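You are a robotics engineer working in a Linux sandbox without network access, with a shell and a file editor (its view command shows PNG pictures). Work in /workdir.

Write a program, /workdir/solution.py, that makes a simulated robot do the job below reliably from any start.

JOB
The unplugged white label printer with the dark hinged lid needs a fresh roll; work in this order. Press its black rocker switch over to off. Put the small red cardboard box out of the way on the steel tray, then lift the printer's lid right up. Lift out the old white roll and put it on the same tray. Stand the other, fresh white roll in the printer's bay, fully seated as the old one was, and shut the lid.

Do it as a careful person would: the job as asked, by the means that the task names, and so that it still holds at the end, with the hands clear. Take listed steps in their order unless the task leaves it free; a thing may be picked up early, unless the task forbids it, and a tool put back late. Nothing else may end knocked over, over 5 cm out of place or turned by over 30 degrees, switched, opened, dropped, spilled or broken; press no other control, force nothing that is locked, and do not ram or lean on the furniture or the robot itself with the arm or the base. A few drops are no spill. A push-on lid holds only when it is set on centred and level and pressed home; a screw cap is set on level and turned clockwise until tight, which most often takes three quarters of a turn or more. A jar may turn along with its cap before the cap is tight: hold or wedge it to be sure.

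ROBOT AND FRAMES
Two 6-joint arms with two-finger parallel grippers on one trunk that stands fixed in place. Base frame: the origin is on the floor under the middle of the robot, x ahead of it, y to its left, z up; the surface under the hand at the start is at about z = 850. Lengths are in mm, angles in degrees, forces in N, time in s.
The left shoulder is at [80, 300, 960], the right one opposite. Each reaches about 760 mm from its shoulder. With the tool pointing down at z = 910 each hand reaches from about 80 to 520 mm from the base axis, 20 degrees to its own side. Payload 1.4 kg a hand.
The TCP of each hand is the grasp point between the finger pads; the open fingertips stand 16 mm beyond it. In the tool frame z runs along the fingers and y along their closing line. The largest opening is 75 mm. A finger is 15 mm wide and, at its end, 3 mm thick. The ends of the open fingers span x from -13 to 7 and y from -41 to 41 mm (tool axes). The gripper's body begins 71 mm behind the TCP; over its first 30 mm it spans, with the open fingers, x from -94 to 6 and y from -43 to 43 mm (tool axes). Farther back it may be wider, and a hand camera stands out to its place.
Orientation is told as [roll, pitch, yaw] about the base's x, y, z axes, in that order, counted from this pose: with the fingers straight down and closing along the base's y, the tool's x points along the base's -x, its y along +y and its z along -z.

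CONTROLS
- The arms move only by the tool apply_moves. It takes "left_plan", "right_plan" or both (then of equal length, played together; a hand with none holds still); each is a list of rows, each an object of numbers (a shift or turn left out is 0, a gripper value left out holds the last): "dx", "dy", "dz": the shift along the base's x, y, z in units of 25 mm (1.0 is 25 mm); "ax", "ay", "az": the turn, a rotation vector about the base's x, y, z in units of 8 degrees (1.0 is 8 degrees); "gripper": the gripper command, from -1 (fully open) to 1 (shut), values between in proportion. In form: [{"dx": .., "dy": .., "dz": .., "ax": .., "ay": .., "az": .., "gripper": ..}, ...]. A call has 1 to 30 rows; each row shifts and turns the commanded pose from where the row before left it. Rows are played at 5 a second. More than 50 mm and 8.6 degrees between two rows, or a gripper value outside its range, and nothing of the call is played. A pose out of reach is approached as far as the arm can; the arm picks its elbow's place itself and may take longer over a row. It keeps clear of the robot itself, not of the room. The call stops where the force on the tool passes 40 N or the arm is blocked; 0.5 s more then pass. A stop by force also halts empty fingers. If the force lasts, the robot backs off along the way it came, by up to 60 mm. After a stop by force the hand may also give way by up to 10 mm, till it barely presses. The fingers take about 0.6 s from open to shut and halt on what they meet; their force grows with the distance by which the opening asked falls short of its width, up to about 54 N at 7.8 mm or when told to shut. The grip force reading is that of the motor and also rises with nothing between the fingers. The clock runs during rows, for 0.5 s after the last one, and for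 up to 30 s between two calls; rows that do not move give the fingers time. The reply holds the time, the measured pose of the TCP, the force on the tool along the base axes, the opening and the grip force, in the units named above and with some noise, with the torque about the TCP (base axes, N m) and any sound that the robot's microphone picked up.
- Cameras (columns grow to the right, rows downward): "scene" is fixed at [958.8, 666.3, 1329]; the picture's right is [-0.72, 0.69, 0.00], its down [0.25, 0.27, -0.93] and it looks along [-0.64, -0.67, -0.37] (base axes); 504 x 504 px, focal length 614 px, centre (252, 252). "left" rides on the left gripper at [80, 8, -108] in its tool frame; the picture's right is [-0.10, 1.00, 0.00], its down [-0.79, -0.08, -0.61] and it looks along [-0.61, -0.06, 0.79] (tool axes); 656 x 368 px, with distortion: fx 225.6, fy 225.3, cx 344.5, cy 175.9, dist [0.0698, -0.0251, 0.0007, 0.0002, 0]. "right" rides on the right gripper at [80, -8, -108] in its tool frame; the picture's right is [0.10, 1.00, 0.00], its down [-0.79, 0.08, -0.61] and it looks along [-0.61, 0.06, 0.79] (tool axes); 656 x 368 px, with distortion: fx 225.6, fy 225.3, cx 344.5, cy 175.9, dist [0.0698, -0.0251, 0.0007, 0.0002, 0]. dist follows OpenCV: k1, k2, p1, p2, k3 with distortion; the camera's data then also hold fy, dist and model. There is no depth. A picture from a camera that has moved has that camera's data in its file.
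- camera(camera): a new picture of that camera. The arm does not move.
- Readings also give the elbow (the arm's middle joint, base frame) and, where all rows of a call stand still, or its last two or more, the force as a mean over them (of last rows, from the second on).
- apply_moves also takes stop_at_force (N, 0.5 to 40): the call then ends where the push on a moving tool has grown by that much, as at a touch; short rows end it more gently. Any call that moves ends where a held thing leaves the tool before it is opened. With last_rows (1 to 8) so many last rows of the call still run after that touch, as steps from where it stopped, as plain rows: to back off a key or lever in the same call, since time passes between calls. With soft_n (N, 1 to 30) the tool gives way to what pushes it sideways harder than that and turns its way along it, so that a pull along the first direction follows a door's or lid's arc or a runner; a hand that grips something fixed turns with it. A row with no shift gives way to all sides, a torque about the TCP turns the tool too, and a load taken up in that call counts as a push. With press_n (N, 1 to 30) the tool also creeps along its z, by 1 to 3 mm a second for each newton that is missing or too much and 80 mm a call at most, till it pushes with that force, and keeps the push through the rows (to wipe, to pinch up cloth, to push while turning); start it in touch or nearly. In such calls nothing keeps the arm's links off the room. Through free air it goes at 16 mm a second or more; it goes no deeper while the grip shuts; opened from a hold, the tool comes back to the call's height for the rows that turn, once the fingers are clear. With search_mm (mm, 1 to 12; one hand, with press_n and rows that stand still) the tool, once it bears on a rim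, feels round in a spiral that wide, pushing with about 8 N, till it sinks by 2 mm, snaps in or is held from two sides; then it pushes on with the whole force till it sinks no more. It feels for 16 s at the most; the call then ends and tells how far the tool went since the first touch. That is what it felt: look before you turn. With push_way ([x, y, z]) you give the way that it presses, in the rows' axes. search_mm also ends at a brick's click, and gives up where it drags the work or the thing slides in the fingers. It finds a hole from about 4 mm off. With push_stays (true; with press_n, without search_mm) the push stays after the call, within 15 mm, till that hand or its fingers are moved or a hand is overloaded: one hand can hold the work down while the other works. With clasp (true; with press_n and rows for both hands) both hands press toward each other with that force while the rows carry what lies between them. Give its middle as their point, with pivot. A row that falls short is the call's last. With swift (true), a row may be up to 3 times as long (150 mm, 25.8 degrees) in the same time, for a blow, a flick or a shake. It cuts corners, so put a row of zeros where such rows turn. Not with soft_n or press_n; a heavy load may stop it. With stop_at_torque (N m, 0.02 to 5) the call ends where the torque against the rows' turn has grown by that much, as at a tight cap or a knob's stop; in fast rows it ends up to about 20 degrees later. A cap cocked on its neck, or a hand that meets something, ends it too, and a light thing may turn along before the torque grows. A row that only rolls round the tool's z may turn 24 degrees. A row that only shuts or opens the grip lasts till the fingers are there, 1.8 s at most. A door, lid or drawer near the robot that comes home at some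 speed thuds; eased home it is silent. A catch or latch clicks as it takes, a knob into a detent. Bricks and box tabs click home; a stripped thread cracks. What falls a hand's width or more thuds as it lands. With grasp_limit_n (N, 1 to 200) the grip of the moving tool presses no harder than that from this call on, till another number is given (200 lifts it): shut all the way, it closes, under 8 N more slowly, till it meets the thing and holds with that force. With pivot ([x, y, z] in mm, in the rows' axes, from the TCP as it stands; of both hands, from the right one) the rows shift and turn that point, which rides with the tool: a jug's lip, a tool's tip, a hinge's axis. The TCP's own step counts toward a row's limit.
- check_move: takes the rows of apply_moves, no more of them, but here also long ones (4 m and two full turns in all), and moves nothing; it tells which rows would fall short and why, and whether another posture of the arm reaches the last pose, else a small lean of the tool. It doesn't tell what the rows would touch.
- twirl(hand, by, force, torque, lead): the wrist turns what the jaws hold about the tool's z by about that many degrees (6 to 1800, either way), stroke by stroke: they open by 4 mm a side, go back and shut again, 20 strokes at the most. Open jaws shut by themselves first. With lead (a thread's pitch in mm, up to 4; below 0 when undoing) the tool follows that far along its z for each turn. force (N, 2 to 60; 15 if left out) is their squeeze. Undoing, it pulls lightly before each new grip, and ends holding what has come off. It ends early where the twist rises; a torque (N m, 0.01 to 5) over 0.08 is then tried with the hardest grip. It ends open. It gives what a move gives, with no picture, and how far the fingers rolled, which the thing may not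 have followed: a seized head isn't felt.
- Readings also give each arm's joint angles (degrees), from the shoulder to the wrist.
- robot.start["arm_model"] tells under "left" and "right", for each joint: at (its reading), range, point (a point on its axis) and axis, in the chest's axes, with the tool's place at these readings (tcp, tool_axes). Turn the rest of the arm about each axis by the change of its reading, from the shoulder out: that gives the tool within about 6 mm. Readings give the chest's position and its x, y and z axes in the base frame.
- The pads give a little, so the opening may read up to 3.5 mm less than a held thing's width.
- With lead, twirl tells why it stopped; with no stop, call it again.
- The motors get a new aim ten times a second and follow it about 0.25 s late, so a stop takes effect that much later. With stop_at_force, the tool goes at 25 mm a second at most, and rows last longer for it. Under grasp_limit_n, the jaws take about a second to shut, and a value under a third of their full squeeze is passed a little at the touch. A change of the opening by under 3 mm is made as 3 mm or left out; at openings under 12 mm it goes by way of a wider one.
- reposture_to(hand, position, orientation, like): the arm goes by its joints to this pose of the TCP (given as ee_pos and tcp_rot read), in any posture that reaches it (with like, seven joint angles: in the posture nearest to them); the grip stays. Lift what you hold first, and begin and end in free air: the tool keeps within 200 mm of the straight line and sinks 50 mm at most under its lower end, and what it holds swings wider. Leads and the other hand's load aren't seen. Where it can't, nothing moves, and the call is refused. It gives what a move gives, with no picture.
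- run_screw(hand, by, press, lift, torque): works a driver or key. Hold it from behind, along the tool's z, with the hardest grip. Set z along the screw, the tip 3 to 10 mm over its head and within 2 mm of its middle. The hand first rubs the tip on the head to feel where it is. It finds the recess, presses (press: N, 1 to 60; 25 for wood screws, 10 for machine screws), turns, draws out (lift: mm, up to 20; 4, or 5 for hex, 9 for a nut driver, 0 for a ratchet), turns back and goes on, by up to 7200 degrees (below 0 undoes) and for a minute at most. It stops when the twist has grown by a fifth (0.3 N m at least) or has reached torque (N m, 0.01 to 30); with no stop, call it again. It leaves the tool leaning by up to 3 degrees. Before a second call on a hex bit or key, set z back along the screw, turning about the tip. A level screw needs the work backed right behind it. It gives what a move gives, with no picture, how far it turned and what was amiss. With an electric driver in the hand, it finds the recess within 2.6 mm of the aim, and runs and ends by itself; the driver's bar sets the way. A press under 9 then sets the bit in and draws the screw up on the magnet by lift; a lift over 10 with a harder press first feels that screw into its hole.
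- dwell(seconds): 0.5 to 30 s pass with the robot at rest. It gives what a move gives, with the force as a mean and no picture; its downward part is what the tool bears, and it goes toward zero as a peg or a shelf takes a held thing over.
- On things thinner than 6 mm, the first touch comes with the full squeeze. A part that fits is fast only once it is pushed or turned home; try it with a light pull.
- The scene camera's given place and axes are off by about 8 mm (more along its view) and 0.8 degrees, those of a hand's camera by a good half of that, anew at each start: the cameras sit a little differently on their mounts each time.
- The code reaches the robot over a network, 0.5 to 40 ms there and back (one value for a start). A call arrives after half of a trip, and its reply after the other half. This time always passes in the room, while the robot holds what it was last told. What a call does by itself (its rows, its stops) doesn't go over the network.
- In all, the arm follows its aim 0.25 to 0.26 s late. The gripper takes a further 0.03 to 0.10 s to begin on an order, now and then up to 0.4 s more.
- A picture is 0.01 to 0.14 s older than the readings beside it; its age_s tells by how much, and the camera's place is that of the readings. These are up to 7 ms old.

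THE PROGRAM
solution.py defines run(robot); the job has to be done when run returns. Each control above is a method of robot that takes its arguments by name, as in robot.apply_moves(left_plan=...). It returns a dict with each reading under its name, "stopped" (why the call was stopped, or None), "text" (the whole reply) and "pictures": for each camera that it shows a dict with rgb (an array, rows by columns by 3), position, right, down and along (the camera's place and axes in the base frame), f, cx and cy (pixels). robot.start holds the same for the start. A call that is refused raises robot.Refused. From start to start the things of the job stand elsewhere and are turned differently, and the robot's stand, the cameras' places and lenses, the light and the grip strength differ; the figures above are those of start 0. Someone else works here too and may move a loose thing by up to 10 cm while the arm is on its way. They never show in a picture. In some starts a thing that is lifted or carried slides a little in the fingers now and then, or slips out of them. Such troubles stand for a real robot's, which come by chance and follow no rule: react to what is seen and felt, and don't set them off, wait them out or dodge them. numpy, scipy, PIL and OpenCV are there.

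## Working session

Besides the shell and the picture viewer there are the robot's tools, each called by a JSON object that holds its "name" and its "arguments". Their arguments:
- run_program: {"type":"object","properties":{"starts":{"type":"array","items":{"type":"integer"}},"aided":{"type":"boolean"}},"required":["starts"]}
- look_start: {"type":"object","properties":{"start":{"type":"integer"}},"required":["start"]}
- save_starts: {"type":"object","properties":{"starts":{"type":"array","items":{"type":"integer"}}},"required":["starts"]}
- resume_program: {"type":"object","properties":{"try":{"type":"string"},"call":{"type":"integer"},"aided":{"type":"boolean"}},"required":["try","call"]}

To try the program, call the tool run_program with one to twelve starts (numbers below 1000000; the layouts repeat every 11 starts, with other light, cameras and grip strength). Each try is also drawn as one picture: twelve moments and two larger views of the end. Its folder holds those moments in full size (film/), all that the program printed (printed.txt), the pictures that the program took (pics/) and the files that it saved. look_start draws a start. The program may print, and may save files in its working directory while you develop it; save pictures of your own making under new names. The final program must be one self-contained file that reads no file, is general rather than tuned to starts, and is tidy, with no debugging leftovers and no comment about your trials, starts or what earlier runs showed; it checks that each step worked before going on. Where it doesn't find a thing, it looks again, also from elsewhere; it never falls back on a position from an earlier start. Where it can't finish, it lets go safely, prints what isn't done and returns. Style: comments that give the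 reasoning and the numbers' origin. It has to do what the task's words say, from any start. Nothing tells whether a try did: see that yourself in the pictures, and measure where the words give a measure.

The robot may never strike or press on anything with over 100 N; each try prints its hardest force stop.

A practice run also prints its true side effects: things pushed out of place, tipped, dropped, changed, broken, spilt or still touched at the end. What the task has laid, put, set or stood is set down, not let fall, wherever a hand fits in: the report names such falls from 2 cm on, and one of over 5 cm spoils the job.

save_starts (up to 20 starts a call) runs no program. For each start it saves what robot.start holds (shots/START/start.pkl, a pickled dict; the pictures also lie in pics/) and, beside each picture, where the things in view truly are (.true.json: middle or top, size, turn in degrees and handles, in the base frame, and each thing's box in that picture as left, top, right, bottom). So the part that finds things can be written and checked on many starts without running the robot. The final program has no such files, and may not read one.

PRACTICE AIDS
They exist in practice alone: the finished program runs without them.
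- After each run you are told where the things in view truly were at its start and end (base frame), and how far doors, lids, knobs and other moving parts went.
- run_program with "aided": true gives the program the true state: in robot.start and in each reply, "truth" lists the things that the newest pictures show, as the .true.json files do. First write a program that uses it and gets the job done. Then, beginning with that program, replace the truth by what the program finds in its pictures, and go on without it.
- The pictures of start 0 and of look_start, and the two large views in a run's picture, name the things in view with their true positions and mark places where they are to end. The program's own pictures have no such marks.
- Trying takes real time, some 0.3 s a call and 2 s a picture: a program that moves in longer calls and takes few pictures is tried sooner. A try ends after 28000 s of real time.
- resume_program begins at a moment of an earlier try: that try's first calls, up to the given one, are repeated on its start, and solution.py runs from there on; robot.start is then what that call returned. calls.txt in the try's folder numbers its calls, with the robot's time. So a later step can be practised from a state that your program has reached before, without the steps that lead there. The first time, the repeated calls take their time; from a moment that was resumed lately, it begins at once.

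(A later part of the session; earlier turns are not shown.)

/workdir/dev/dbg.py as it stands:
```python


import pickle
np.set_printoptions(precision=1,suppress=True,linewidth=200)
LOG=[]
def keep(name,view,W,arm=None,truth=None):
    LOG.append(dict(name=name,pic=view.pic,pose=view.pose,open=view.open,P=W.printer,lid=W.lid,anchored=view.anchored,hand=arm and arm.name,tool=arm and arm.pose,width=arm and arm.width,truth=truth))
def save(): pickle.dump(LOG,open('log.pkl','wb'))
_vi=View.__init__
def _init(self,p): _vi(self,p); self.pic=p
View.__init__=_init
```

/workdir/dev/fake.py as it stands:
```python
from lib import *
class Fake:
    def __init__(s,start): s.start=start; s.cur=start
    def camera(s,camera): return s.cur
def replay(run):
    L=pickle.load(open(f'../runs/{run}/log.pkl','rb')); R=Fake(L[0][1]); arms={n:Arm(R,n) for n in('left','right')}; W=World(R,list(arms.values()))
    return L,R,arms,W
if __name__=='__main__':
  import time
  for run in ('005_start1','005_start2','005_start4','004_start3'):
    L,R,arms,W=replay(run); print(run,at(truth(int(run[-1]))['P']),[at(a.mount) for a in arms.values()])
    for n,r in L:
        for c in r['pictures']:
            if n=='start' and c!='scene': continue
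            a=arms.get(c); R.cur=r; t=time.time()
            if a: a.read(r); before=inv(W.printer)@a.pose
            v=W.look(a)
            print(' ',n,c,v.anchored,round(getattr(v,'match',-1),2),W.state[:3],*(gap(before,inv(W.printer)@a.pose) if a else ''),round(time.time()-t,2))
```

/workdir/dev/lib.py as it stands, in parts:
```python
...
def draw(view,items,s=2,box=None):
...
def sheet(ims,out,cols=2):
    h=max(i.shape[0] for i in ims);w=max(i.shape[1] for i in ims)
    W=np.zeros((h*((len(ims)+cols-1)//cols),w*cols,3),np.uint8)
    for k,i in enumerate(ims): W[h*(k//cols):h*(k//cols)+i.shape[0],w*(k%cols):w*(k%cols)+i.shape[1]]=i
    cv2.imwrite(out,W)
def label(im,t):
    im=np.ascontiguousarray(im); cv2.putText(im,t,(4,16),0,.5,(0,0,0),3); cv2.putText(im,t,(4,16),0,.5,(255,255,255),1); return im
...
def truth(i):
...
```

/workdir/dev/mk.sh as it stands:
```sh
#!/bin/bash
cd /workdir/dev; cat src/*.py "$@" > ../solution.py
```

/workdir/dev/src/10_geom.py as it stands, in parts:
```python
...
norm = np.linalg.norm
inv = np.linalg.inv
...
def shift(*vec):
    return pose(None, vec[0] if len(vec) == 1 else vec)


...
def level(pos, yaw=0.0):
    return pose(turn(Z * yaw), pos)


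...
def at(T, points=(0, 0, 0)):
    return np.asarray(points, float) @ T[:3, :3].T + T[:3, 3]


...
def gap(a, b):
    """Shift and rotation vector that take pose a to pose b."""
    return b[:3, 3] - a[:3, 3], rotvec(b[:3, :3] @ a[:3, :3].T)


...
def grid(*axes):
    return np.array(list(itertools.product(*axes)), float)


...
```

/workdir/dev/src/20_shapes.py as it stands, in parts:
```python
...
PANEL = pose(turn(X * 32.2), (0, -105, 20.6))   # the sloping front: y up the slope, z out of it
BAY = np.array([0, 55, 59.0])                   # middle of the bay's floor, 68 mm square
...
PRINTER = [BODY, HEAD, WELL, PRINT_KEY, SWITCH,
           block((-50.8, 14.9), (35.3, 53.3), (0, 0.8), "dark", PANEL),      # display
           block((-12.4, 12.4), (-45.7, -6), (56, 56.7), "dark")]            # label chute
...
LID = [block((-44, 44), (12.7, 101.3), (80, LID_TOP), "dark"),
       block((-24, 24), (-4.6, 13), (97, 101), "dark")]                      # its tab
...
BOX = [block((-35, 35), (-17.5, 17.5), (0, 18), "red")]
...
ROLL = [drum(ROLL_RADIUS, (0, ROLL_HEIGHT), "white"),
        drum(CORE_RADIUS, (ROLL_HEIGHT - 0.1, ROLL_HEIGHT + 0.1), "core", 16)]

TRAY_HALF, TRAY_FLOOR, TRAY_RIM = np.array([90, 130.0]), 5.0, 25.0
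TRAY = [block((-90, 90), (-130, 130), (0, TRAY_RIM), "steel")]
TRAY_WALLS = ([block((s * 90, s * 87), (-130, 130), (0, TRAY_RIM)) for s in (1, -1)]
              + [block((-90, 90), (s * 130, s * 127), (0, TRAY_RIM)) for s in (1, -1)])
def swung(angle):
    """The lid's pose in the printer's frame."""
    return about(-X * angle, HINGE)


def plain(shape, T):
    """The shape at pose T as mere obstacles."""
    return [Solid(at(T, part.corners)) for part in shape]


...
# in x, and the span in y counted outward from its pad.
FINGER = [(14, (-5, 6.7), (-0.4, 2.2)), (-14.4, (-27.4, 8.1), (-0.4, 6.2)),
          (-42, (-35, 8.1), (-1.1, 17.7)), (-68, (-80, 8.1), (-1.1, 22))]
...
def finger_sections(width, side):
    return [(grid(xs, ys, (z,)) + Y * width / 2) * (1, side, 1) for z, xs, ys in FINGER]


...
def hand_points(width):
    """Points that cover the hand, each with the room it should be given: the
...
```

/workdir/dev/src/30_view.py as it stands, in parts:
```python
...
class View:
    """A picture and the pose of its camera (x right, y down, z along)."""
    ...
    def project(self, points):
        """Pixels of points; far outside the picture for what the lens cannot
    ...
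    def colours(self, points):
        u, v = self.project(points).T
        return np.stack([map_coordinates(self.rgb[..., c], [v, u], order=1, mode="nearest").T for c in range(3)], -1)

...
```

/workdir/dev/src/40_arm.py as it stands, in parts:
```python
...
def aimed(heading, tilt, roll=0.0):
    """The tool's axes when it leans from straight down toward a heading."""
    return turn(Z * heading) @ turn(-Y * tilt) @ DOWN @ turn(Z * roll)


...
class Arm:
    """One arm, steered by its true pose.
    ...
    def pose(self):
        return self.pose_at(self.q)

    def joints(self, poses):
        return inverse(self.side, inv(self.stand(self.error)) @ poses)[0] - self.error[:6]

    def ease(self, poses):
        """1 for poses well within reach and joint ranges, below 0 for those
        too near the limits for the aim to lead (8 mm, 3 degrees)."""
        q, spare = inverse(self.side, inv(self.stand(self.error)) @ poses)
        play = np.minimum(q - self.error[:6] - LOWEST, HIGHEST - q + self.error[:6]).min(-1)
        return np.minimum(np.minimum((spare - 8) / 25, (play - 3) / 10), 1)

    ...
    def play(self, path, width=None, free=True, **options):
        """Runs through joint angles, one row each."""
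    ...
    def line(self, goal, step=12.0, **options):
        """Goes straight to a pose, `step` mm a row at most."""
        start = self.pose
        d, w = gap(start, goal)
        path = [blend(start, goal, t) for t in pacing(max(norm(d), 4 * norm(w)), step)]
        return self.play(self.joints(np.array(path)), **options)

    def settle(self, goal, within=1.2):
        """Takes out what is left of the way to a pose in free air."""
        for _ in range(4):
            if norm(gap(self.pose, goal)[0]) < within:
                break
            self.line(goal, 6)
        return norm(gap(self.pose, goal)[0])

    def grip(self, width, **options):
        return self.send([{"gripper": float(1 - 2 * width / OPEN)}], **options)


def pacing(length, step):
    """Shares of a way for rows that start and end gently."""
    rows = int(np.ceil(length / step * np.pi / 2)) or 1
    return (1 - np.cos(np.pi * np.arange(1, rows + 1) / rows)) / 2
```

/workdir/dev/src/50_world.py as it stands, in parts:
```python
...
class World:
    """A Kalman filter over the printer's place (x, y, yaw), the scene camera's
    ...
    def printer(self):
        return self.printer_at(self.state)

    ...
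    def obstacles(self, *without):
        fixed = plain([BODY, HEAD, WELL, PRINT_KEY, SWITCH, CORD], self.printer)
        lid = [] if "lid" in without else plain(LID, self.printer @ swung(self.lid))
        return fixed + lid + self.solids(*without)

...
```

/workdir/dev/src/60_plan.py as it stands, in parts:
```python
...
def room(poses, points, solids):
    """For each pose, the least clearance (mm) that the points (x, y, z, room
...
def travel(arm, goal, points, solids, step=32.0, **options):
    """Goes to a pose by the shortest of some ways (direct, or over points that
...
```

```bash
cd /workdir/dev && cat > show.py <<'E'
from lib import *
def getview(e):
    v=View(e['pic']); v.pose=e['pose']; v.open=e['open']; return v
def log(run): return pickle.load(open(glob.glob(f'/workdir/runs/{run}*/log.pkl')[0],'rb'))
def crop(e,centre,items,s=3,size=(220,150)):
    v=getview(e); u=v.project(at(e['P'],centre)); h,w=v.open.shape
    x0=int(np.clip(u[0]-size[0]/2,0,w-size[0])); y0=int(np.clip(u[1]-size[1]/2,0,h-size[1]))
    return label(draw(v,items,s,(x0,y0,x0+size[0],y0+size[1])),e['name'])
E
python3 - <<'E'
from show import *
L={e['name']:e for e in log('006')}
ims=[crop(L[n],(42,-85,40),[],4,(130,100)) for n in('sw18','p5','sw20b')]+[crop(L[n],(0,20,100),[(LID,L[n]['P'])],3.4,(153,118)) for n in('tab0','tab1','tab2')]
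sheet(ims,'../pics/m.png',3)
E
```

```text
(no output)
```

View /workdir/pics/m.png

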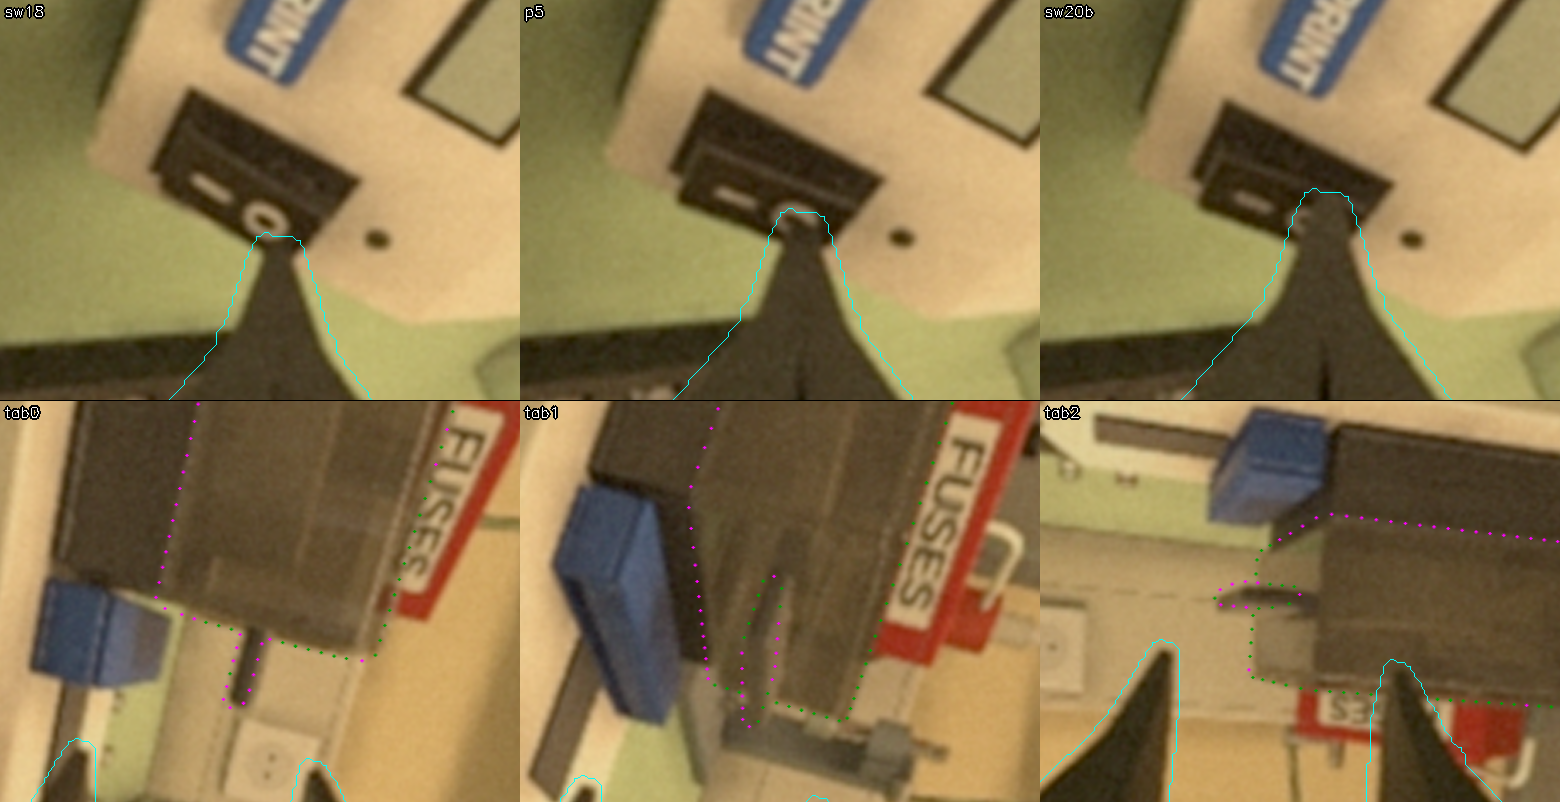

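```bash
cd /workdir/dev && cat > e4.py <<'E'
def run(robot):
    try: exp(robot)
    finally: save()
def exp(robot):
    L,R=Arm(robot,'left'),Arm(robot,'right'); W=World(robot,[L,R]); TR={}
    cam=robot.camera
    def camera(camera):
        r=cam(camera=camera)
        for t in r.get('truth',[]):
            n=t['name']
            if n=='label roll':
                k=[k for k in('old','fresh') if k in TR and norm(np.subtract(TR[k]['centre'],t['centre']))<3]
                n=k[0] if k else ('old' if t['centre'][2]>920 else 'fresh') if not hasattr(W,'held') else W.held
            TR[n]=t
        return r
    W.robot=type('C',(),{'camera':staticmethod(camera)})
    def look(a,name):
        b=a and inv(W.printer)@a.pose; v=W.look(a); keep(name,v,W,a,dict(TR))
        print('look',name,v.anchored,round(getattr(v,'match',-1),2),gap(b,inv(W.printer)@a.pose)[0] if a else '','lid',TR.get('label printer lid',{}).get('now')); return v
    def rep(a,name,goal):
        t=a.reply['text'].split('\n'); extra=[l for l in t if not l.startswith(('left_','right_','chest','time')) and 'joints allow' not in l]
        print(name,'err',gap(goal,a.pose)[0],'F',a.force,'w',a.width,a.reply[a.name+'_finger_force'],a.reply['stopped'] or '',extra or '')
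    home=lambda a:pose(aimed(0,15),(350,300*a.side,1030))
    for a in(L,R): a.line(shift(0,0,60)@a.pose,25); a.line(home(a),30)
    look(None,'scene'); look(R,'homeR'); look(L,'homeL')
    c=np.array(TR['label printer lid']['centre'])-[0,53,109]
    def true(n):
        t=TR[n]; return W.printer@shift(-c)@level((*t['centre'][:2],t['foot_top_z'][0]),t['yaw'])
    W.things['box']=(BOX,true('spare parts box')); W.things['fresh']=(ROLL,true('fresh')); W.things['tray']=(TRAY_WALLS,true('steel tray'))
    def lower(a,goal,name):
        for depth in np.arange(0,18,3.):
            a.line(shift(0,0,-depth)@goal,4,free=False); above=at(a.pose)[2]-at(goal)[2]
            print('   depth',depth,gap(goal,a.pose)[0],a.force)
            if above+depth>4: break
        print(name,'touch at',above); a.way[:]=0; a.play([a.q],free=False)
    def low(R_): return -min(at(pose(R_),finger_sections(0,1)[0])[:,2])
    # touch tests
    for name,spot,az,t in (('top',(-35,-30,56.2),30,25),('top45',(-35,-30,56.2),30,48),('bench',(-60,-150,0),10,20)):
        G=lambda:W.printer@pose(aimed(az,t),np.add(spot,Z*low(aimed(az,t))))
        travel(R,shift(0,0,35)@G(),hand_points(0),W.obstacles(),width=0); look(R,name); R.line(shift(0,0,10)@G()); look(R,name); R.settle(shift(0,0,8)@G()); lower(R,G(),name); R.line(shift(0,0,35)@G())
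    travel(R,home(R),hand_points(0),W.obstacles())
    def grasp(az,t,floor):
        R_=aimed(az,t); p=-R_@[0,0,6.]; p[2]=floor+low(R_)+2; return pose(R_,p)
    def move(a,name,key,G,target,lift,force,w0=75,after=None):
        shape=W.things[name][0]; T=lambda:W.things[name][1]@G; hov=lambda:T()@shift(0,0,-55)
        print(name,'ease',a.ease(np.array([hov(),T(),shift(0,0,lift)@T(),target()@G])),'room',room(np.array([hov(),T(),target()@G]),hand_points(w0),W.obstacles(name)))
        travel(a,hov(),hand_points(w0),W.obstacles(),width=w0); look(a,name+' hover')
        W.things[name]=(shape,true(key)@level((0,0,0),0 if name=='box' else -TR[key]['yaw']))
        a.line(T()@shift(0,0,-15)); look(a,name+' near'); W.things[name]=(shape,true(key)@level((0,0,0),0 if name=='box' else -TR[key]['yaw']))
        a.line(T(),6); a.settle(T()); rep(a,'at',T()); look(a,name+' at')
        Gr=inv(W.things[name][1])@a.pose; W.held=key
        a.grip(0,grasp_limit_n=force); rep(a,'shut',T()); up=shift(0,0,lift)@T(); del W.things[name]
        a.line(up,8); rep(a,'up',up); look(a,name+' up'); print('   in hand',gap(a.pose@inv(Gr),true(key))[0],TR[key]['tilt'])
        pts=np.r_[hand_points(a.width),np.c_[at(inv(Gr),shape[0].corners),np.full(len(shape[0].corners),3)]]
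        goal=lambda:target()@Gr
        travel(a,shift(0,0,36)@goal(),pts,W.obstacles()); rep(a,'over',shift(0,0,36)@goal()); look(a,name+' over'); print('   in hand',gap(a.pose@inv(Gr),true(key))[0],TR[key]['tilt'])
        a.settle(shift(0,0,30)@goal()); a.line(shift(0,0,6)@goal(),6); lower(a,goal(),name); look(a,name+' down')
        a.grip(w0); rep(a,'open',goal()); a.line(a.pose@shift(0,0,-55)); look(a,name+' left'); print('   placed',gap(target(),true(key))[0],TR[key]['tilt'])
        W.things[name]=(shape,target())
    yaw=(TR['spare parts box']['yaw']+110)%180-110
    tray=W.things['tray'][1]; far=at(tray,(0,55,5)) if at(tray,(0,55,5))[1]>at(tray)[1] else at(tray,(0,-55,5)); near=2*at(tray,(0,0,5))-far
    h=(yaw-TR['spare parts box']['yaw'])%360
    move(L,'box','spare parts box',grasp(h,38,2),lambda:level(far,-h),25,15,65)
    travel(L,home(L),hand_points(65),W.obstacles())
    # lid
    R_=aimed(35,80,90); tip=at(pose(R_),finger_sections(14,1)[0]); G=pose(R_,(-12,12.7-6-tip[:,1].max(),101))
    arc=lambda t:W.printer@swung(t)@G
    print('lid ease',R.ease(np.array([arc(t) for t in range(0,106,15)])),room(np.array([arc(0)@shift(0,0,-40),arc(0)]),hand_points(30),W.obstacles('lid')))
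    travel(R,arc(0)@shift(0,0,-45),hand_points(30),W.obstacles(),width=30); look(R,'lid hover'); R.line(arc(0)@shift(0,0,-22)); look(R,'lid near')
    R.line(arc(0),6); R.settle(arc(0)); look(R,'lid at'); R.grip(14); rep(R,'caged',arc(0))
    def swing(a,b,step=3):
        R.play(R.joints(np.array([arc(a+(b-a)*t) for t in pacing(abs(b-a),step)])),free=False); rep(R,f'lid {b}',arc(b)); W.lid=np.clip(b,0,100); look(R,f'lid {b}')
        print('    ',at(inv(W.printer@swung(b))@R.pose),TR.get('label printer',{}).get('centre'))
    swing(0,25); R.grip(36); robot.dwell(seconds=1); look(R,'wide'); R.grip(14)
    swing(25,50); R.grip(36); robot.dwell(seconds=1); look(R,'wide'); R.grip(14)
    swing(50,80); R.grip(36); robot.dwell(seconds=1); look(R,'wide'); R.grip(14)
    swing(80,100); swing(100,104); swing(104,100); R.grip(30); R.line(arc(100)@shift(0,0,-45)); look(R,'lid left'); look(None,'scene open')
    travel(R,home(R),hand_points(30),W.obstacles()); look(R,'home open'); look(None,'scene open2')
    W.things['old']=(ROLL,W.printer@shift(BAY))
    move(L,'old','old',grasp(0,47,25),lambda:level(near,-10),36,25,72)
    travel(L,home(L),hand_points(75),W.obstacles())
    W.things['fresh']=(ROLL,true('fresh')@level((0,0,0),-TR['fresh']['yaw']))
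    move(R,'fresh','fresh',grasp(10,32,25),lambda:W.printer@level(BAY,20),30,25,72)
    travel(R,arc(100)@shift(0,0,-45),hand_points(72),W.obstacles()); R.grip(30); look(R,'lid hover2'); R.line(arc(100),6); R.settle(arc(100)); R.grip(14); look(R,'lid at2')
    swing(100,50); swing(50,10); swing(10,0,1.5); swing(0,-4,1.5); swing(-4,0); R.grip(30); R.line(arc(0)@shift(0,0,-45)); look(R,'lid left2')
    travel(R,home(R),hand_points(30),W.obstacles()); look(R,'home end'); look(L,'home endL'); look(None,'scene end')
E
./mk.sh dbg.py e4.py
```

```text
(no output)
```

{"name": "run_program", "arguments": {"starts": [3], "aided": true}}

```text
start 3: the program crashed; ended at 207 s after 154 calls; force stops 0; side effects: none; picture: runs/007_start3/film.png
truly, at the start (base frame, mm): label printer power switch middle [562.0, -177.0, 888.0], turned to 7.0 degrees (shut -7.0, open 7.0); spare parts box middle [530.0, -28.0, 984.0], turned -41.0 degrees; steel tray middle [509.0, 250.0, 862.0], turned 153.0 degrees; label printer lid middle [520.0, -37.0, 959.0], turned to -0.0 degrees (shut 0.0, open 100.0); label roll middle [557.0, -283.0, 873.0], turned -164.0 degrees; label roll bay top [520.0, -35.0, 909.0], turned 0.0 degrees; label printer print key middle [528.0, -183.0, 882.0], slid to -0.0 (shut 0.0, open 3.0); label printer middle [520.0, -90.0, 890.0], turned 0.0 degrees; label printer cord middle [544.0, 59.0, 888.0]; green-capped vial middle [706.0, -294.0, 869.0], turned -105.0 degrees; tablet dish middle [705.0, 330.0, 857.0], turned -90.0 degrees; label drawer middle [674.0, -290.0, 721.0], slid to 0.0 (shut 0.0, open 458.0); vial drawer middle [674.0, 270.0, 721.0], slid to 0.0 (shut 0.0, open 458.0); red vial rack middle [720.0, -350.0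, 858.0], turned -90.0 degrees; label printer plug middle [620.0, 60.0, 872.0], turned -89.0 degrees; crimp-top vial middle [706.0, -178.0, 869.0], turned -90.0 degrees
truly, at the end (base frame, mm): label printer power switch middle [562.0, -177.0, 888.0], turned to 7.0 degrees (shut -7.0, open 7.0); spare parts box middle [539.0, 298.0, 861.0], turned 0.0 degrees; steel tray middle [509.0, 250.0, 862.0], turned 153.0 degrees; label printer lid middle [520.0, 48.0, 976.0], turned to 100.0 degrees (shut 0.0, open 100.0); label roll middle [484.0, 195.0, 875.0], turned -11.0 degrees; label roll middle [522.0, -34.0, 932.0], turned -144.0 degrees; label roll bay top [520.0, -35.0, 909.0], turned 0.0 degrees; label printer middle [520.0, -90.0, 890.0], turned 0.0 degrees; label printer cord middle [544.0, 59.0, 888.0]; label printer print key middle [528.0, -182.0, 882.0], slid to -0.0 (shut 0.0, open 3.0); label printer plug middle [620.0, 60.0, 872.0], turned -89.0 degrees; crimp-top vial middle [706.0, -122.0, 869.0], turned -90.0 degrees; crimp-top vial middle [706.0, -150.0, 869.0], turned -90.0 degrees; beaker middle [720.0, 40.0, 885.0], turned -90.0 degrees; crimp-top vial middle [706.0, -178.0, 869.0], turned -90.0 degrees; black vial rack middle [720.0, -150.0, 858.0], turned -90.0 degrees
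truly, parts that move: label printer power switch turns from -7 (shut) to 7 (open) degrees: 7 at the start, 7 to 7 on the way, 7 at the end; label printer lid turns from 0 (shut) to 100 (open) degrees: -0 at the start, -0 to 100 on the way, 100 at the end; label printer print key slides from 0 (shut) to 3 (open) mm: -0 at the start, -0 to -0 on the way, -0 at the end; label drawer slides from 0 (shut) to 458 (open) mm: 0 at the start, 0 to 0 on the way, 0 at the end; vial drawer slides from 0 (shut) to 458 (open) mm: 0 at the start, 0 to 0 on the way, 0 at the end; analytical balance tare button slides from 0 (shut) to 2 (open) mm: -0 at the start, -0 to -0 on the way, -0 at the end
 0.7 -3.5  1.2] F [-5.1  1.2 -1.6] w 72.2 0.1  
look old at True 0.7 [-0.4 -0.8 -0.3] lid 100.0
shut err [ 2.4  2.7 -0. ] F [-0.4  1.1 -0.3] w 53.0 20.8  
up err [ -1.9   7.9 -10.1] F [-4.2  5.3 -3.7] w 53.0 21.5  
look old up True 0.65 [ 1.   1.1 -0.1] lid 100.0
   in hand [-2.3 -5.9 -1. ] 2
over err [-1.7  4.2 -2.8] F [-3.4 -0.5 -1.5] w 53.0 21.1  
look old over True 0.76 [0.8 0.5 1.5] lid 100.0
   in hand [-4.5 -5.   0.3] 1
   depth 0.0 [ 0.6 -0.1 -0.3] [-0.3 -0.1  0.8]
   depth 3.0 [ 0.3 -0.  -2.8] [-1.   0.2  1.5]
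   depth 6.0 [ 1.2 -0.2 -4.5] [0.3 0.1 2. ]
   depth 9.0 [ 2.6 -1.4 -3.8] [0.2 0.1 1.7]
old touch at -3.8414089164857614
look old down True 0.79 [0.1 0.4 0.6] lid 100.0
open err [ 2.8 -0.9 -3.3] F [ 0.8  0.1 -1.5] w 72.2 0.1  
look old left True 0.86 [-0.6  0.  -0.5] lid 100.0
   placed [-1.7 -5.9 -3. ] 0
fresh ease [1. 1. 1. 1.] room [66.6 25.5 -0.3]
look fresh hover True 0.81 [ 0.  -0.4 -0.8] lid 100.0
look fresh near True 0.84 [ 0.1 -0.  -0.1] lid 100.0
at err [-0.8  0.3 -0.2] F [ 0.8 -0.8 -0.5] w 71.4 0.2  
look fresh at True 0.81 [ 0.  -0.1 -0.4] lid 100.0
shut err [-0.7  0.2 -0.6] F [ 1.7  0.6 -0.4] w 53.0 21.3  
up err [ -3.2  -0.6 -10.3] F [-0.1  0.3 -3.2] w 53.0 21.3  
look fresh up True 0.83 [-0.1  0.1 -0.4] lid 100.0
   in hand [ 0.6  2.7 -0.8] 1
over err [-1.8  0.8  1.7] F [-6.4 -4.4 -4.3] w 53.0 21.2  
look fresh over True 0.74 [-0.8  1.1  1.1] lid 100.0
   in hand [ 0.5 -0.1 -0.9] 0
   depth 0.0 [1.8 1.1 1.5] [5.8 3.4 1.8]
   depth 3.0 [1.8 1.1 1. ] [7.4 3.8 3.1]
fresh touch at 1.0432755743150892
look fresh down True 0.79 [-0.1 -0.1 -1.3] lid 100.0
open err [2.5 0.6 0.8] F [3.3 1.9 0.5] w 72.2 0.2  
look fresh left True 0.85 [ 0.7 -1.6  0.1] lid 100.0
   placed [2. 1. 0.] 0
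Traceback (most recent call last):
  File "solution.py", line 746, in run
    try: exp(robot)
         ~~~^^^^^^^
  File "solution.py", line 828, in exp
    travel(R,arc(100)@shift(0,0,-45),hand_points(72),W.obstacles()); R.grip(30); look(R,'lid hover2'); R.line(arc(100),6); R.settle(arc(100)); R.grip(14); look(R,'lid at2')
    ~~~~~~^^^^^^^^^^^^^^^^^^^^^^^^^^^^^^^^^^^^^^^^^^^^^^^^^^^^^^^^^
  File "solution.py", line 733, in travel
    raise Trouble(f"the {arm.name} hand finds no clear way")
<run_path>.Trouble: the right hand finds no clear way
```

```bash
cd /workdir && head -n 108 runs/007_start3/printed.txt | cut -c1-170
```

```text
look scene True 0.97  lid -0.0
look homeR True 0.96 [-14.   -1.2  -1.8] lid -0.0
look homeL True 0.88 [-0.5  2.5 -2.6] lid -0.0
look top True 0.94 [ 4.9 -3.7 -1.7] lid -0.0
look top True 0.95 [ 0.4  0.3 -0.6] lid -0.0
   depth 0.0 [-0.3 -0.1  1.4] [1.4 0.2 3.4]
   depth 3.0 [-0.5  0.1  0.2] [ 0.9 -0.1  4.8]
   depth 6.0 [-0.1  0.2  0.3] [2.6 0.2 7.6]
top touch at 0.2907363191307013
look top45 True 0.91 [ 0.3  0.6 -1.2] lid -0.0
look top45 True 0.89 [0.7 0.1 0.5] lid -0.0
   depth 0.0 [1.1 0.1 1.4] [-0.7  0.   2.3]
   depth 3.0 [2.3 1.4 0.5] [-0.5 -0.8  2.8]
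   depth 6.0 [5.5 2.3 0.3] [0.5 1.2 3.4]
top45 touch at 0.33832558475580754
look bench True 0.9 [0.9 0.4 1.3] lid -0.0
look bench True 0.84 [0.3 0.1 0.3] lid -0.0
   depth 0.0 [-0.2  0.3  2.3] [0.3 0.7 4.2]
   depth 3.0 [-0.2  0.3  2.3] [0.8 0.3 5.5]
bench touch at 2.285416147895603
box ease [ 0.4  0.2 -0.3  1. ] room [45.8  2.5  7.5]
look box hover True 0.86 [-5.  -0.3 -2.2] lid -0.0
look box near True 0.8 [-0.  -0.1  0.5] lid -0.0
at err [ 1.   0.  -0.5] F [ 2.  -1.   2.4] w 65.1 0.2  
look box at True 0.73 [-0.4 -0.8  0.9] lid -0.0
shut err [ 0.7 -1.9 -3.4] F [ 3.7 -2.9  1.6] w 34.3 14.0  
up err [-0.9 -0.2 -1.4] F [-5.1  2.3 -2.1] w 34.3 14.3  
look box up True 0.82 [0.2 0.2 0.3] lid -0.0
   in hand [-2.   0.7  4.5] 0
over err [3.1 2.3 0.5] F [ 1.9 -1.1  1.2] w 34.3 14.9  
look box over False -1 [0. 0. 0.] lid -0.0
   in hand [-0.9 -1.2  4.5] 1
   depth 0.0 [ 0.4 -0.4 -0.6] [ 1.5 -0.7  2.5]
   depth 3.0 [ 0.3 -0.2 -4.5] [0.3 1.4 1.9]
   depth 6.0 [ 0.3 -0.2 -7.5] [ 0.1 -0.4  2. ]
   depth 9.0 [ 1.3 -0.3 -7.7] [ 0.3 -0.9  1.6]
   depth 12.0 [ 2.8  0.  -7.4] [ 0.1 -0.3  4.2]
box touch at -7.438429576260091
look box down False -1 [0. 0. 0.] lid -0.0
open err [ 2.4 -0.3 -7.6] F [-2.2  0.   0.5] w 65.1 0.1  
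look box left False -1 [0. 0. 0.] lid -0.0
   placed [ 2.2 -0.8 -3. ] 0
lid ease [ 1.   1.   1.   1.   1.   1.   0.  -1.7] [14.4  4.5]
look lid hover True 0.87 [-0.6  1.3 -2.5] lid -0.0
look lid near True 0.89 [ 0.2 -0.1  0.6] lid -0.0
look lid at True 0.9 [ 0.3 -0.1  0.2] lid -0.0
caged err [-0.2 -0.1 -0.4] F [-3.5 -0.7  1.1] w 14.0 0.1  
lid 25 err [ 0.3 -1.4 -3.6] F [ 0.5 -0.5 -2.7] w 14.0 0.0  
look lid 25 True 0.86 [-0.8 -0.  -0.9] lid 20.6
     [-12.5  -7.   96.3] [520.0, -90.0, 890.0]
look wide True 0.86 [0.2 0.  0.2] lid 20.6
lid 50 err [-0.4 -0.1 -2.1] F [-3.5 -2.3 -2.7] w 14.0 0.0  
look lid 50 True 0.71 [-0.  -0.4 -0.1] lid 47.5
     [-12.5  -6.3  99.3] [520.0, -90.0, 890.0]
look wide True 0.67 [0. 0. 0.] lid 47.5
lid 80 err [-0.1  1.5 -0.8] F [-3.  -5.4 -2.5] w 14.0 0.0  
look lid 80 False 0.37 [0. 0. 0.] lid 79.8
     [-12.1  -6.6 102.3] [520.0, -90.0, 890.0]
look wide False 0.37 [0. 0. 0.] lid 79.8
lid 100 err [-11.2  -9.9   0.2] F [-0.5 -1.3  1.9] w 14.0 0.2  
look lid 100 False -1 [0. 0. 0.] lid 95.8
     [-23.2  -6.1  91.2] [520.0, -90.0, 890.0]
lid 104 err [-13.8 -15.8   1.6] F [-1.1 -0.6  2.7] w 14.0 0.0  
look lid 104 False -1 [0. 0. 0.] lid 97.1
     [-25.8  -5.3  85.3] [520.0, -90.0, 890.0]
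lid 100 err [-8.5 -6.7 -1.1] F [ 1.6  2.3 -1.1] w 14.0 0.8  
look lid 100 False -1 [0. 0. 0.] lid 98.3
     [-20.6  -5.4  94.6] [520.0, -90.0, 890.0]
look lid left False -1 [0. 0. 0.] lid 100.0
look scene open True 0.93  lid 100.0
look home open True 0.91 [ 0.6 -1.   1.3] lid 99.3
look scene open2 True 0.94  lid 99.3
old ease [1.  1.  0.9 1. ] room [ 8.1 -6.1 15. ]
look old hover True 0.79 [-3.9 -2.   1.9] lid 99.3
look old near True 0.75 [ 1.6  2.2 -0.4] lid 99.7
at err [ 0.7 -3.5  1.2] F [-5.1  1.2 -1.6] w 72.2 0.1  
look old at True 0.7 [-0.4 -0.8 -0.3] lid 100.0
shut err [ 2.4  2.7 -0. ] F [-0.4  1.1 -0.3] w 53.0 20.8  
up err [ -1.9   7.9 -10.1] F [-4.2  5.3 -3.7] w 53.0 21.5  
look old up True 0.65 [ 1.   1.1 -0.1] lid 100.0
   in hand [-2.3 -5.9 -1. ] 2
over err [-1.7  4.2 -2.8] F [-3.4 -0.5 -1.5] w 53.0 21.1  
look old over True 0.76 [0.8 0.5 1.5] lid 100.0
   in hand [-4.5 -5.   0.3] 1
   depth 0.0 [ 0.6 -0.1 -0.3] [-0.3 -0.1  0.8]
   depth 3.0 [ 0.3 -0.  -2.8] [-1.   0.2  1.5]
   depth 6.0 [ 1.2 -0.2 -4.5] [0.3 0.1 2. ]
   depth 9.0 [ 2.6 -1.4 -3.8] [0.2 0.1 1.7]
old touch at -3.8414089164857614
look old down True 0.79 [0.1 0.4 0.6] lid 100.0
open err [ 2.8 -0.9 -3.3] F [ 0.8  0.1 -1.5] w 72.2 0.1  
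look old left True 0.86 [-0.6  0.  -0.5] lid 100.0
   placed [-1.7 -5.9 -3. ] 0
fresh ease [1. 1. 1. 1.] room [66.6 25.5 -0.3]
look fresh hover True 0.81 [ 0.  -0.4 -0.8] lid 100.0
look fresh near True 0.84 [ 0.1 -0.  -0.1] lid 100.0
at err [-0.8  0.3 -0.2] F [ 0.8 -0.8 -0.5] w 71.4 0.2  
look fresh at True 0.81 [ 0.  -0.1 -0.4] lid 100.0
shut err [-0.7  0.2 -0.6] F [ 1.7  0.6 -0.4] w 53.0 21.3  
up err [ -3.2  -0.6 -10.3] F [-0.1  0.3 -3.2] w 53.0 21.3  
look fresh up True 0.83 [-0.1  0.1 -0.4] lid 100.0
   in hand [ 0.6  2.7 -0.8] 1
over err [-1.8  0.8  1.7] F [-6.4 -4.4 -4.3] w 53.0 21.2  
look fresh over True 0.74 [-0.8  1.1  1.1] lid 100.0
   in hand [ 0.5 -0.1 -0.9] 0
   depth 0.0 [1.8 1.1 1.5] [5.8 3.4 1.8]
   depth 3.0 [1.8 1.1 1. ] [7.4 3.8 3.1]
fresh touch at 1.0432755743150892
```

```bash
cd /workdir && sed -n 128,140p runs/007_start3/calls.txt | cut -c1-260; ls runs/007_start3; cd dev; python3 - <<'E'
from show import *
L=log('007'); D={e['name']:e for e in L}
ims=[]
for n in('box hover','box at','box over','lid at','lid 50','lid 80','lid left','home open','old hover','old up','old left','fresh hover','fresh at','fresh over','fresh left'):
    e=D[n]; ims.append(label(draw(getview(e),[(PRINTER+plain(LID,swung(e['lid'])),e['P'])],.9,(0,0,656,300)),n))
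sheet(ims,'../pics/m.png',3)
E
```

```text
128 172.4 s camera
129 173.6 s apply_moves
130 175.9 s apply_moves
131 175.9 s camera
132 179.6 s apply_moves
133 182.4 s apply_moves
134 182.4 s camera
135 184.6 s apply_moves
136 184.6 s camera
137 186.5 s apply_moves
138 187.4 s apply_moves
139 188.3 s apply_moves
140 188.3 s camera
calls.txt
film
film.png
log.pkl
pics
printed.txt
solution.py
```

View /workdir/pics/m.png

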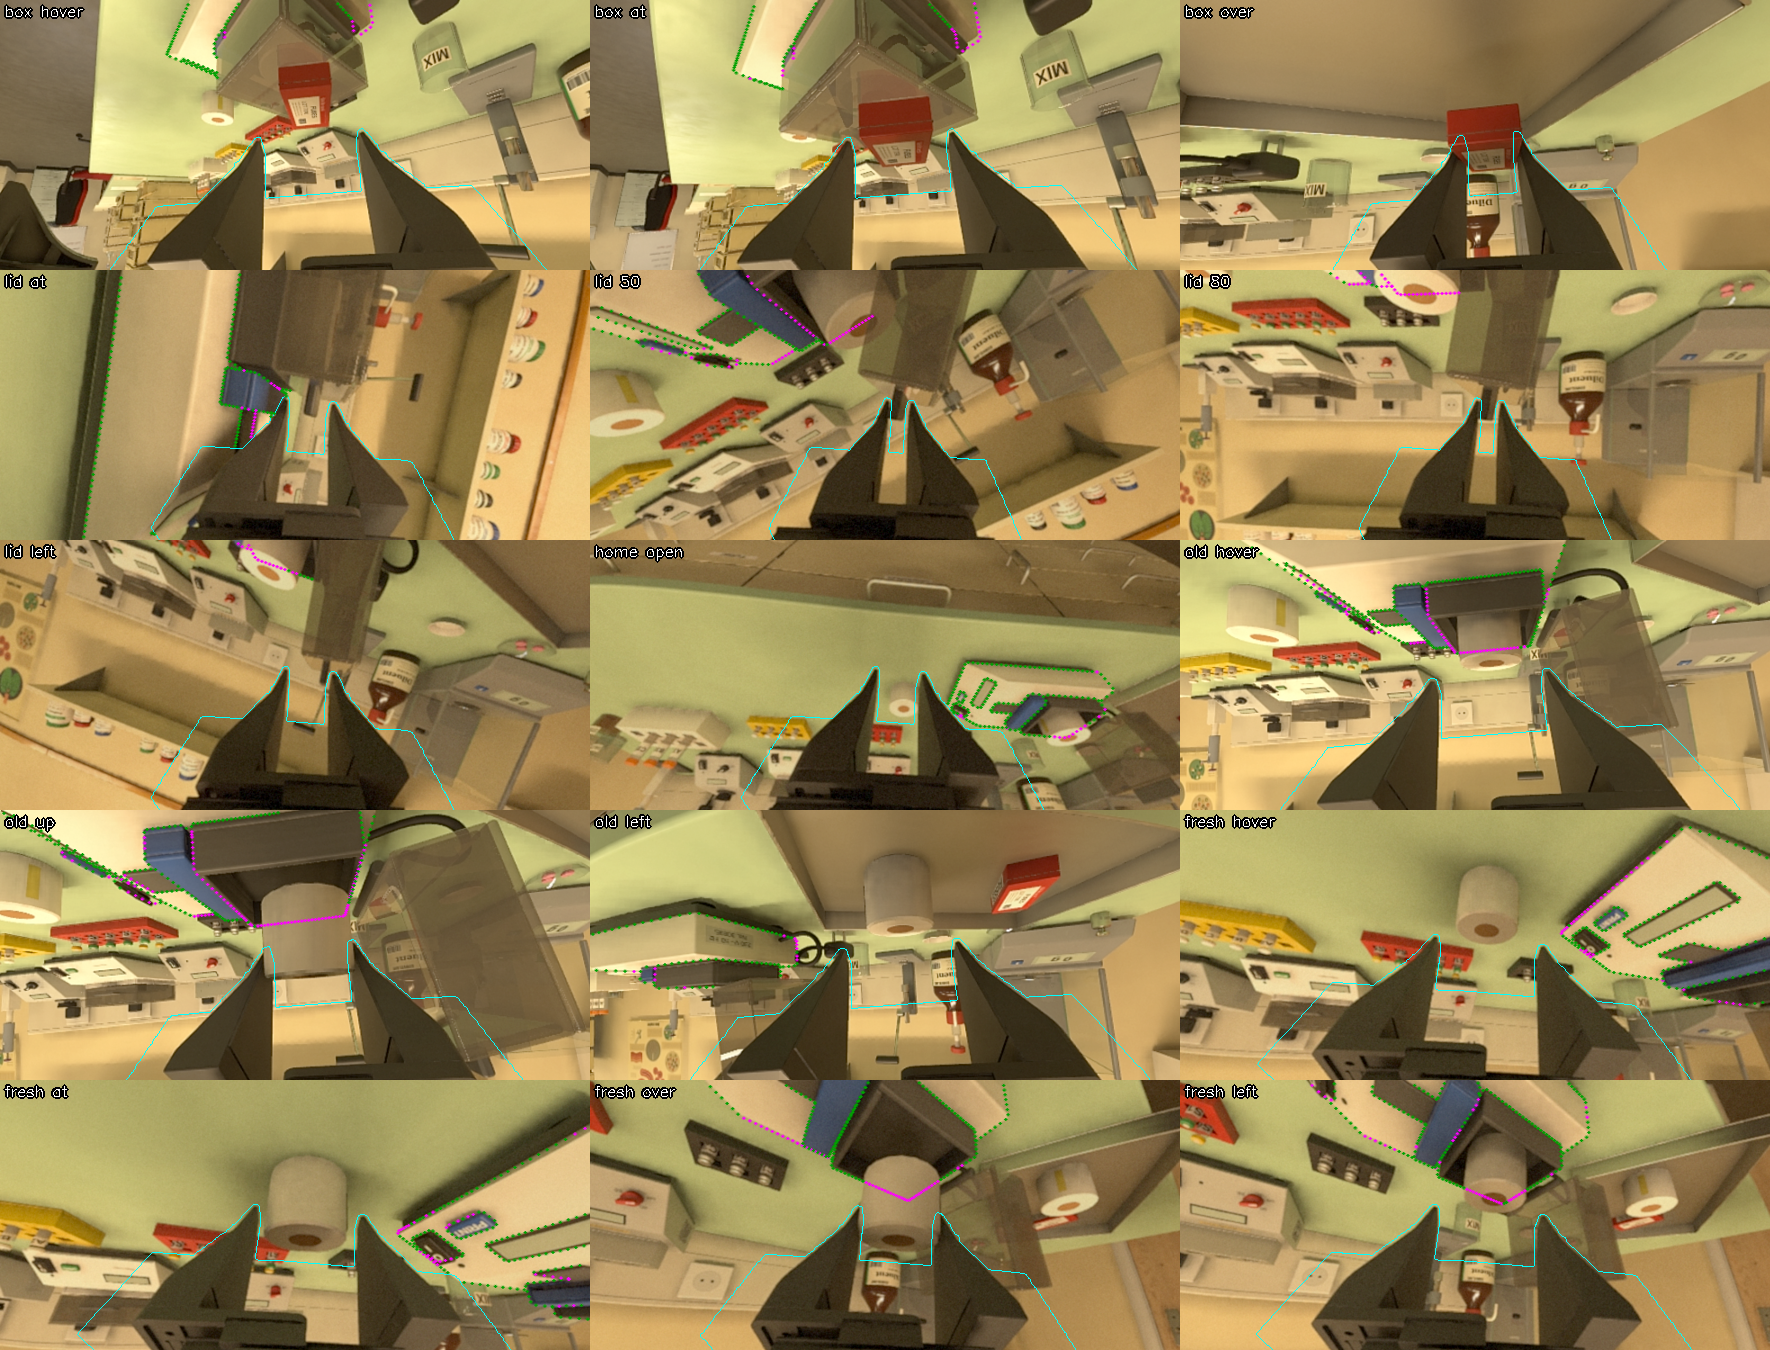

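```bash
cd /workdir/dev && sed -i 's/^FINGER = \[(14, (-5, 6.7)/FINGER = [(14, (-5, 6.7)/; s/TRAY_HALF, TRAY_FLOOR, TRAY_RIM = np.array(\[90, 130.0\]), 5.0, 25.0/TRAY_HALF, TRAY_FLOOR, TRAY_RIM = np.array([90, 130.0]), 2.0, 25.0/' src/20_shapes.py && cat > c1.py <<'E'
from fake import *
np.set_printoptions(precision=2)
OUT=[];ims=[]
for i in sorted(map(int,os.listdir('../shots'))):
    s=pickle.load(open(f'../shots/{i}/start.pkl','rb')); R=Fake(s); arms=[Arm(R,n) for n in('left','right')]; W=World(R,arms); v=W.look(); t=truth(i)
    C=W.printer@inv(t['P']); T=lambda n:C@level((*t[n]['centre'][:2],t[n]['foot_top_z'][0]),t[n]['yaw'])
    def ch(p):
        c=np.median(v.colours(np.atleast_2d(p)),0); return f'{c[0]:3.0f} {c[1]/c[0]:.2f} {c[2]/c[0]:.2f} |'
    if not v.anchored: print(i,'no printer',getattr(v,'match',None),at(v.pose)); continue
    OUT.append((i,v.pose,C))
    print(i,round(v.match,2),'wh',ch(at(W.printer@PANEL,(-30,15,0))),'core',ch(at(T('fresh'),(0,0,46))),'ring',ch(at(T('fresh'),grid((-14,14),(-14,14),(46,)))),'bench',ch(at(W.printer,grid((-90,-100),(-100,-130),(0,)))),'tray',ch(at(T('steel tray'),grid((-40,0,40),(-70,0,70),(2,)))),'red',ch(at(T('spare parts box'),grid((-31,31),(-10,10),(18,)))))
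    u=v.project(at(T('steel tray'))); x0,y0=np.clip(u-(110,80),0,(284,344)).astype(int); ims.append(label(draw(v,[],1,(x0,y0,x0+220,y0+160)),str(i)))
sheet(ims,'../pics/m.png',7); pickle.dump(OUT,open('scenes.pkl','wb'))
E
python3 c1.py
```

```text
0 no printer None [ 958.8  666.3 1329. ]
1 0.84 wh  37 0.52 0.01 | core 171 0.57 0.22 | ring 255 0.86 0.52 | bench  55 0.81 0.44 | tray 139 0.72 0.39 | red 246 0.29 0.17 |
2 0.98 wh 212 0.79 0.48 | core 178 0.57 0.21 | ring 240 0.87 0.55 | bench 125 0.95 0.48 | tray 101 0.73 0.43 | red 211 0.21 0.09 |
3 0.88 wh 243 0.89 0.58 | core 150 0.61 0.23 | ring 230 0.84 0.53 | bench  32 0.85 0.43 | tray 102 0.69 0.36 | red 206 0.33 0.19 |
4 0.96 wh 247 0.77 0.47 | core 168 0.55 0.20 | ring 255 0.82 0.50 | bench 147 0.93 0.46 | tray 122 0.72 0.42 | red 242 0.28 0.16 |
5 0.95 wh 233 0.79 0.48 | core 145 0.56 0.19 | ring 229 0.79 0.47 | bench  58 0.83 0.43 | tray 116 0.75 0.40 | red 222 0.24 0.12 |
6 0.97 wh 252 0.91 0.61 | core 183 0.61 0.24 | ring 253 0.94 0.64 | bench 177 1.03 0.55 | tray 120 0.76 0.44 | red 210 0.41 0.27 |
7 no printer None [ 628.7 -740.5 1352.4]
8 0.82 wh 247 0.92 0.60 | core 195 0.59 0.23 | ring 246 0.97 0.67 | bench  39 0.79 0.35 | tray 116 0.73 0.39 | red 221 0.26 0.14 |
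9 0.94 wh 255 0.84 0.52 | core 213 0.53 0.19 | ring 254 0.92 0.59 | bench 194 0.90 0.43 | tray 127 0.58 0.28 | red 220 0.29 0.16 |
10 0.96 wh 255 0.86 0.53 | core 206 0.56 0.21 | ring 254 0.97 0.64 | bench 207 0.96 0.48 | tray 125 0.72 0.37 | red 224 0.30 0.17 |
11 no printer None [ 905.2  682.3 1386.2]
12 0.85 wh  56 0.75 0.32 | core 145 0.58 0.21 | ring 236 0.80 0.49 | bench  34 0.83 0.38 | tray 128 0.73 0.40 | red 233 0.24 0.12 |
13 0.94 wh 214 0.80 0.48 | core 173 0.58 0.21 | ring 234 0.88 0.55 | bench  89 0.90 0.48 | tray  85 0.75 0.39 | red 216 0.23 0.11 |
14 0.92 wh 254 0.97 0.64 | core 174 0.59 0.23 | ring 253 0.86 0.54 | bench 204 1.01 0.52 | tray 117 0.75 0.46 | red 227 0.38 0.23 |
15 no printer None [ 995.9  523.  1407.7]
16 0.79 wh 249 0.82 0.50 | core 155 0.58 0.22 | ring 243 0.80 0.49 | bench 108 0.92 0.49 | tray 145 0.74 0.41 | red 248 0.22 0.11 |
17 0.95 wh 223 0.87 0.56 | core 166 0.56 0.20 | ring 223 0.88 0.57 | bench 162 0.95 0.47 | tray  86 0.70 0.34 | red 174 0.22 0.09 |
18 0.96 wh 243 0.88 0.61 | core 168 0.58 0.23 | ring 244 0.85 0.57 | bench  61 0.80 0.57 | tray  97 0.68 0.35 | red 204 0.29 0.17 |
19 0.81 wh 255 0.90 0.58 | core 200 0.58 0.22 | ring 255 0.95 0.62 | bench  37 0.78 0.37 | tray 122 0.73 0.38 | red 227 0.24 0.12 |
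20 0.8 wh 255 0.94 0.61 | core 224 0.60 0.24 | ring 254 1.00 0.71 | bench  53 0.88 0.43 | tray 138 0.65 0.37 | red 219 0.29 0.16 |
21 0.97 wh 253 0.92 0.60 | core 212 0.57 0.21 | ring 255 1.00 0.69 | bench 216 0.96 0.49 | tray 132 0.75 0.39 | red 241 0.36 0.23 |
22 no printer None [ 618.7 -741.5 1264.4]
23 0.92 wh 254 1.00 0.75 | core 214 0.59 0.23 | ring 255 1.00 0.67 | bench  53 0.85 0.43 | tray 185 0.75 0.43 | red 254 0.32 0.17 |
24 0.98 wh 242 0.80 0.48 | core 207 0.57 0.21 | ring 253 0.94 0.64 | bench 148 0.95 0.47 | tray 119 0.78 0.46 | red 252 0.26 0.14 |
25 0.96 wh 225 0.81 0.49 | core 135 0.58 0.19 | ring 213 0.80 0.48 | bench 162 0.97 0.48 | tray  95 0.72 0.39 | red 184 0.27 0.12 |
26 0.98 wh 229 0.81 0.50 | core 157 0.57 0.21 | ring 244 0.83 0.51 | bench 137 0.98 0.48 | tray 107 0.77 0.47 | red 228 0.30 0.18 |
27 0.84 wh 241 0.81 0.49 | core 151 0.58 0.21 | ring 237 0.80 0.48 | bench 147 0.96 0.48 | tray 120 0.77 0.44 | red 237 0.28 0.16 |
33 0.9 wh 252 0.87 0.53 | core 218 0.58 0.22 | ring 254 0.99 0.66 | bench 220 0.97 0.48 | tray 139 0.73 0.39 | red 232 0.35 0.21 |
44 no printer None [1058.6  547.4 1355.9]
55 no printer None [ 622.7 -714.1 1362.1]
```

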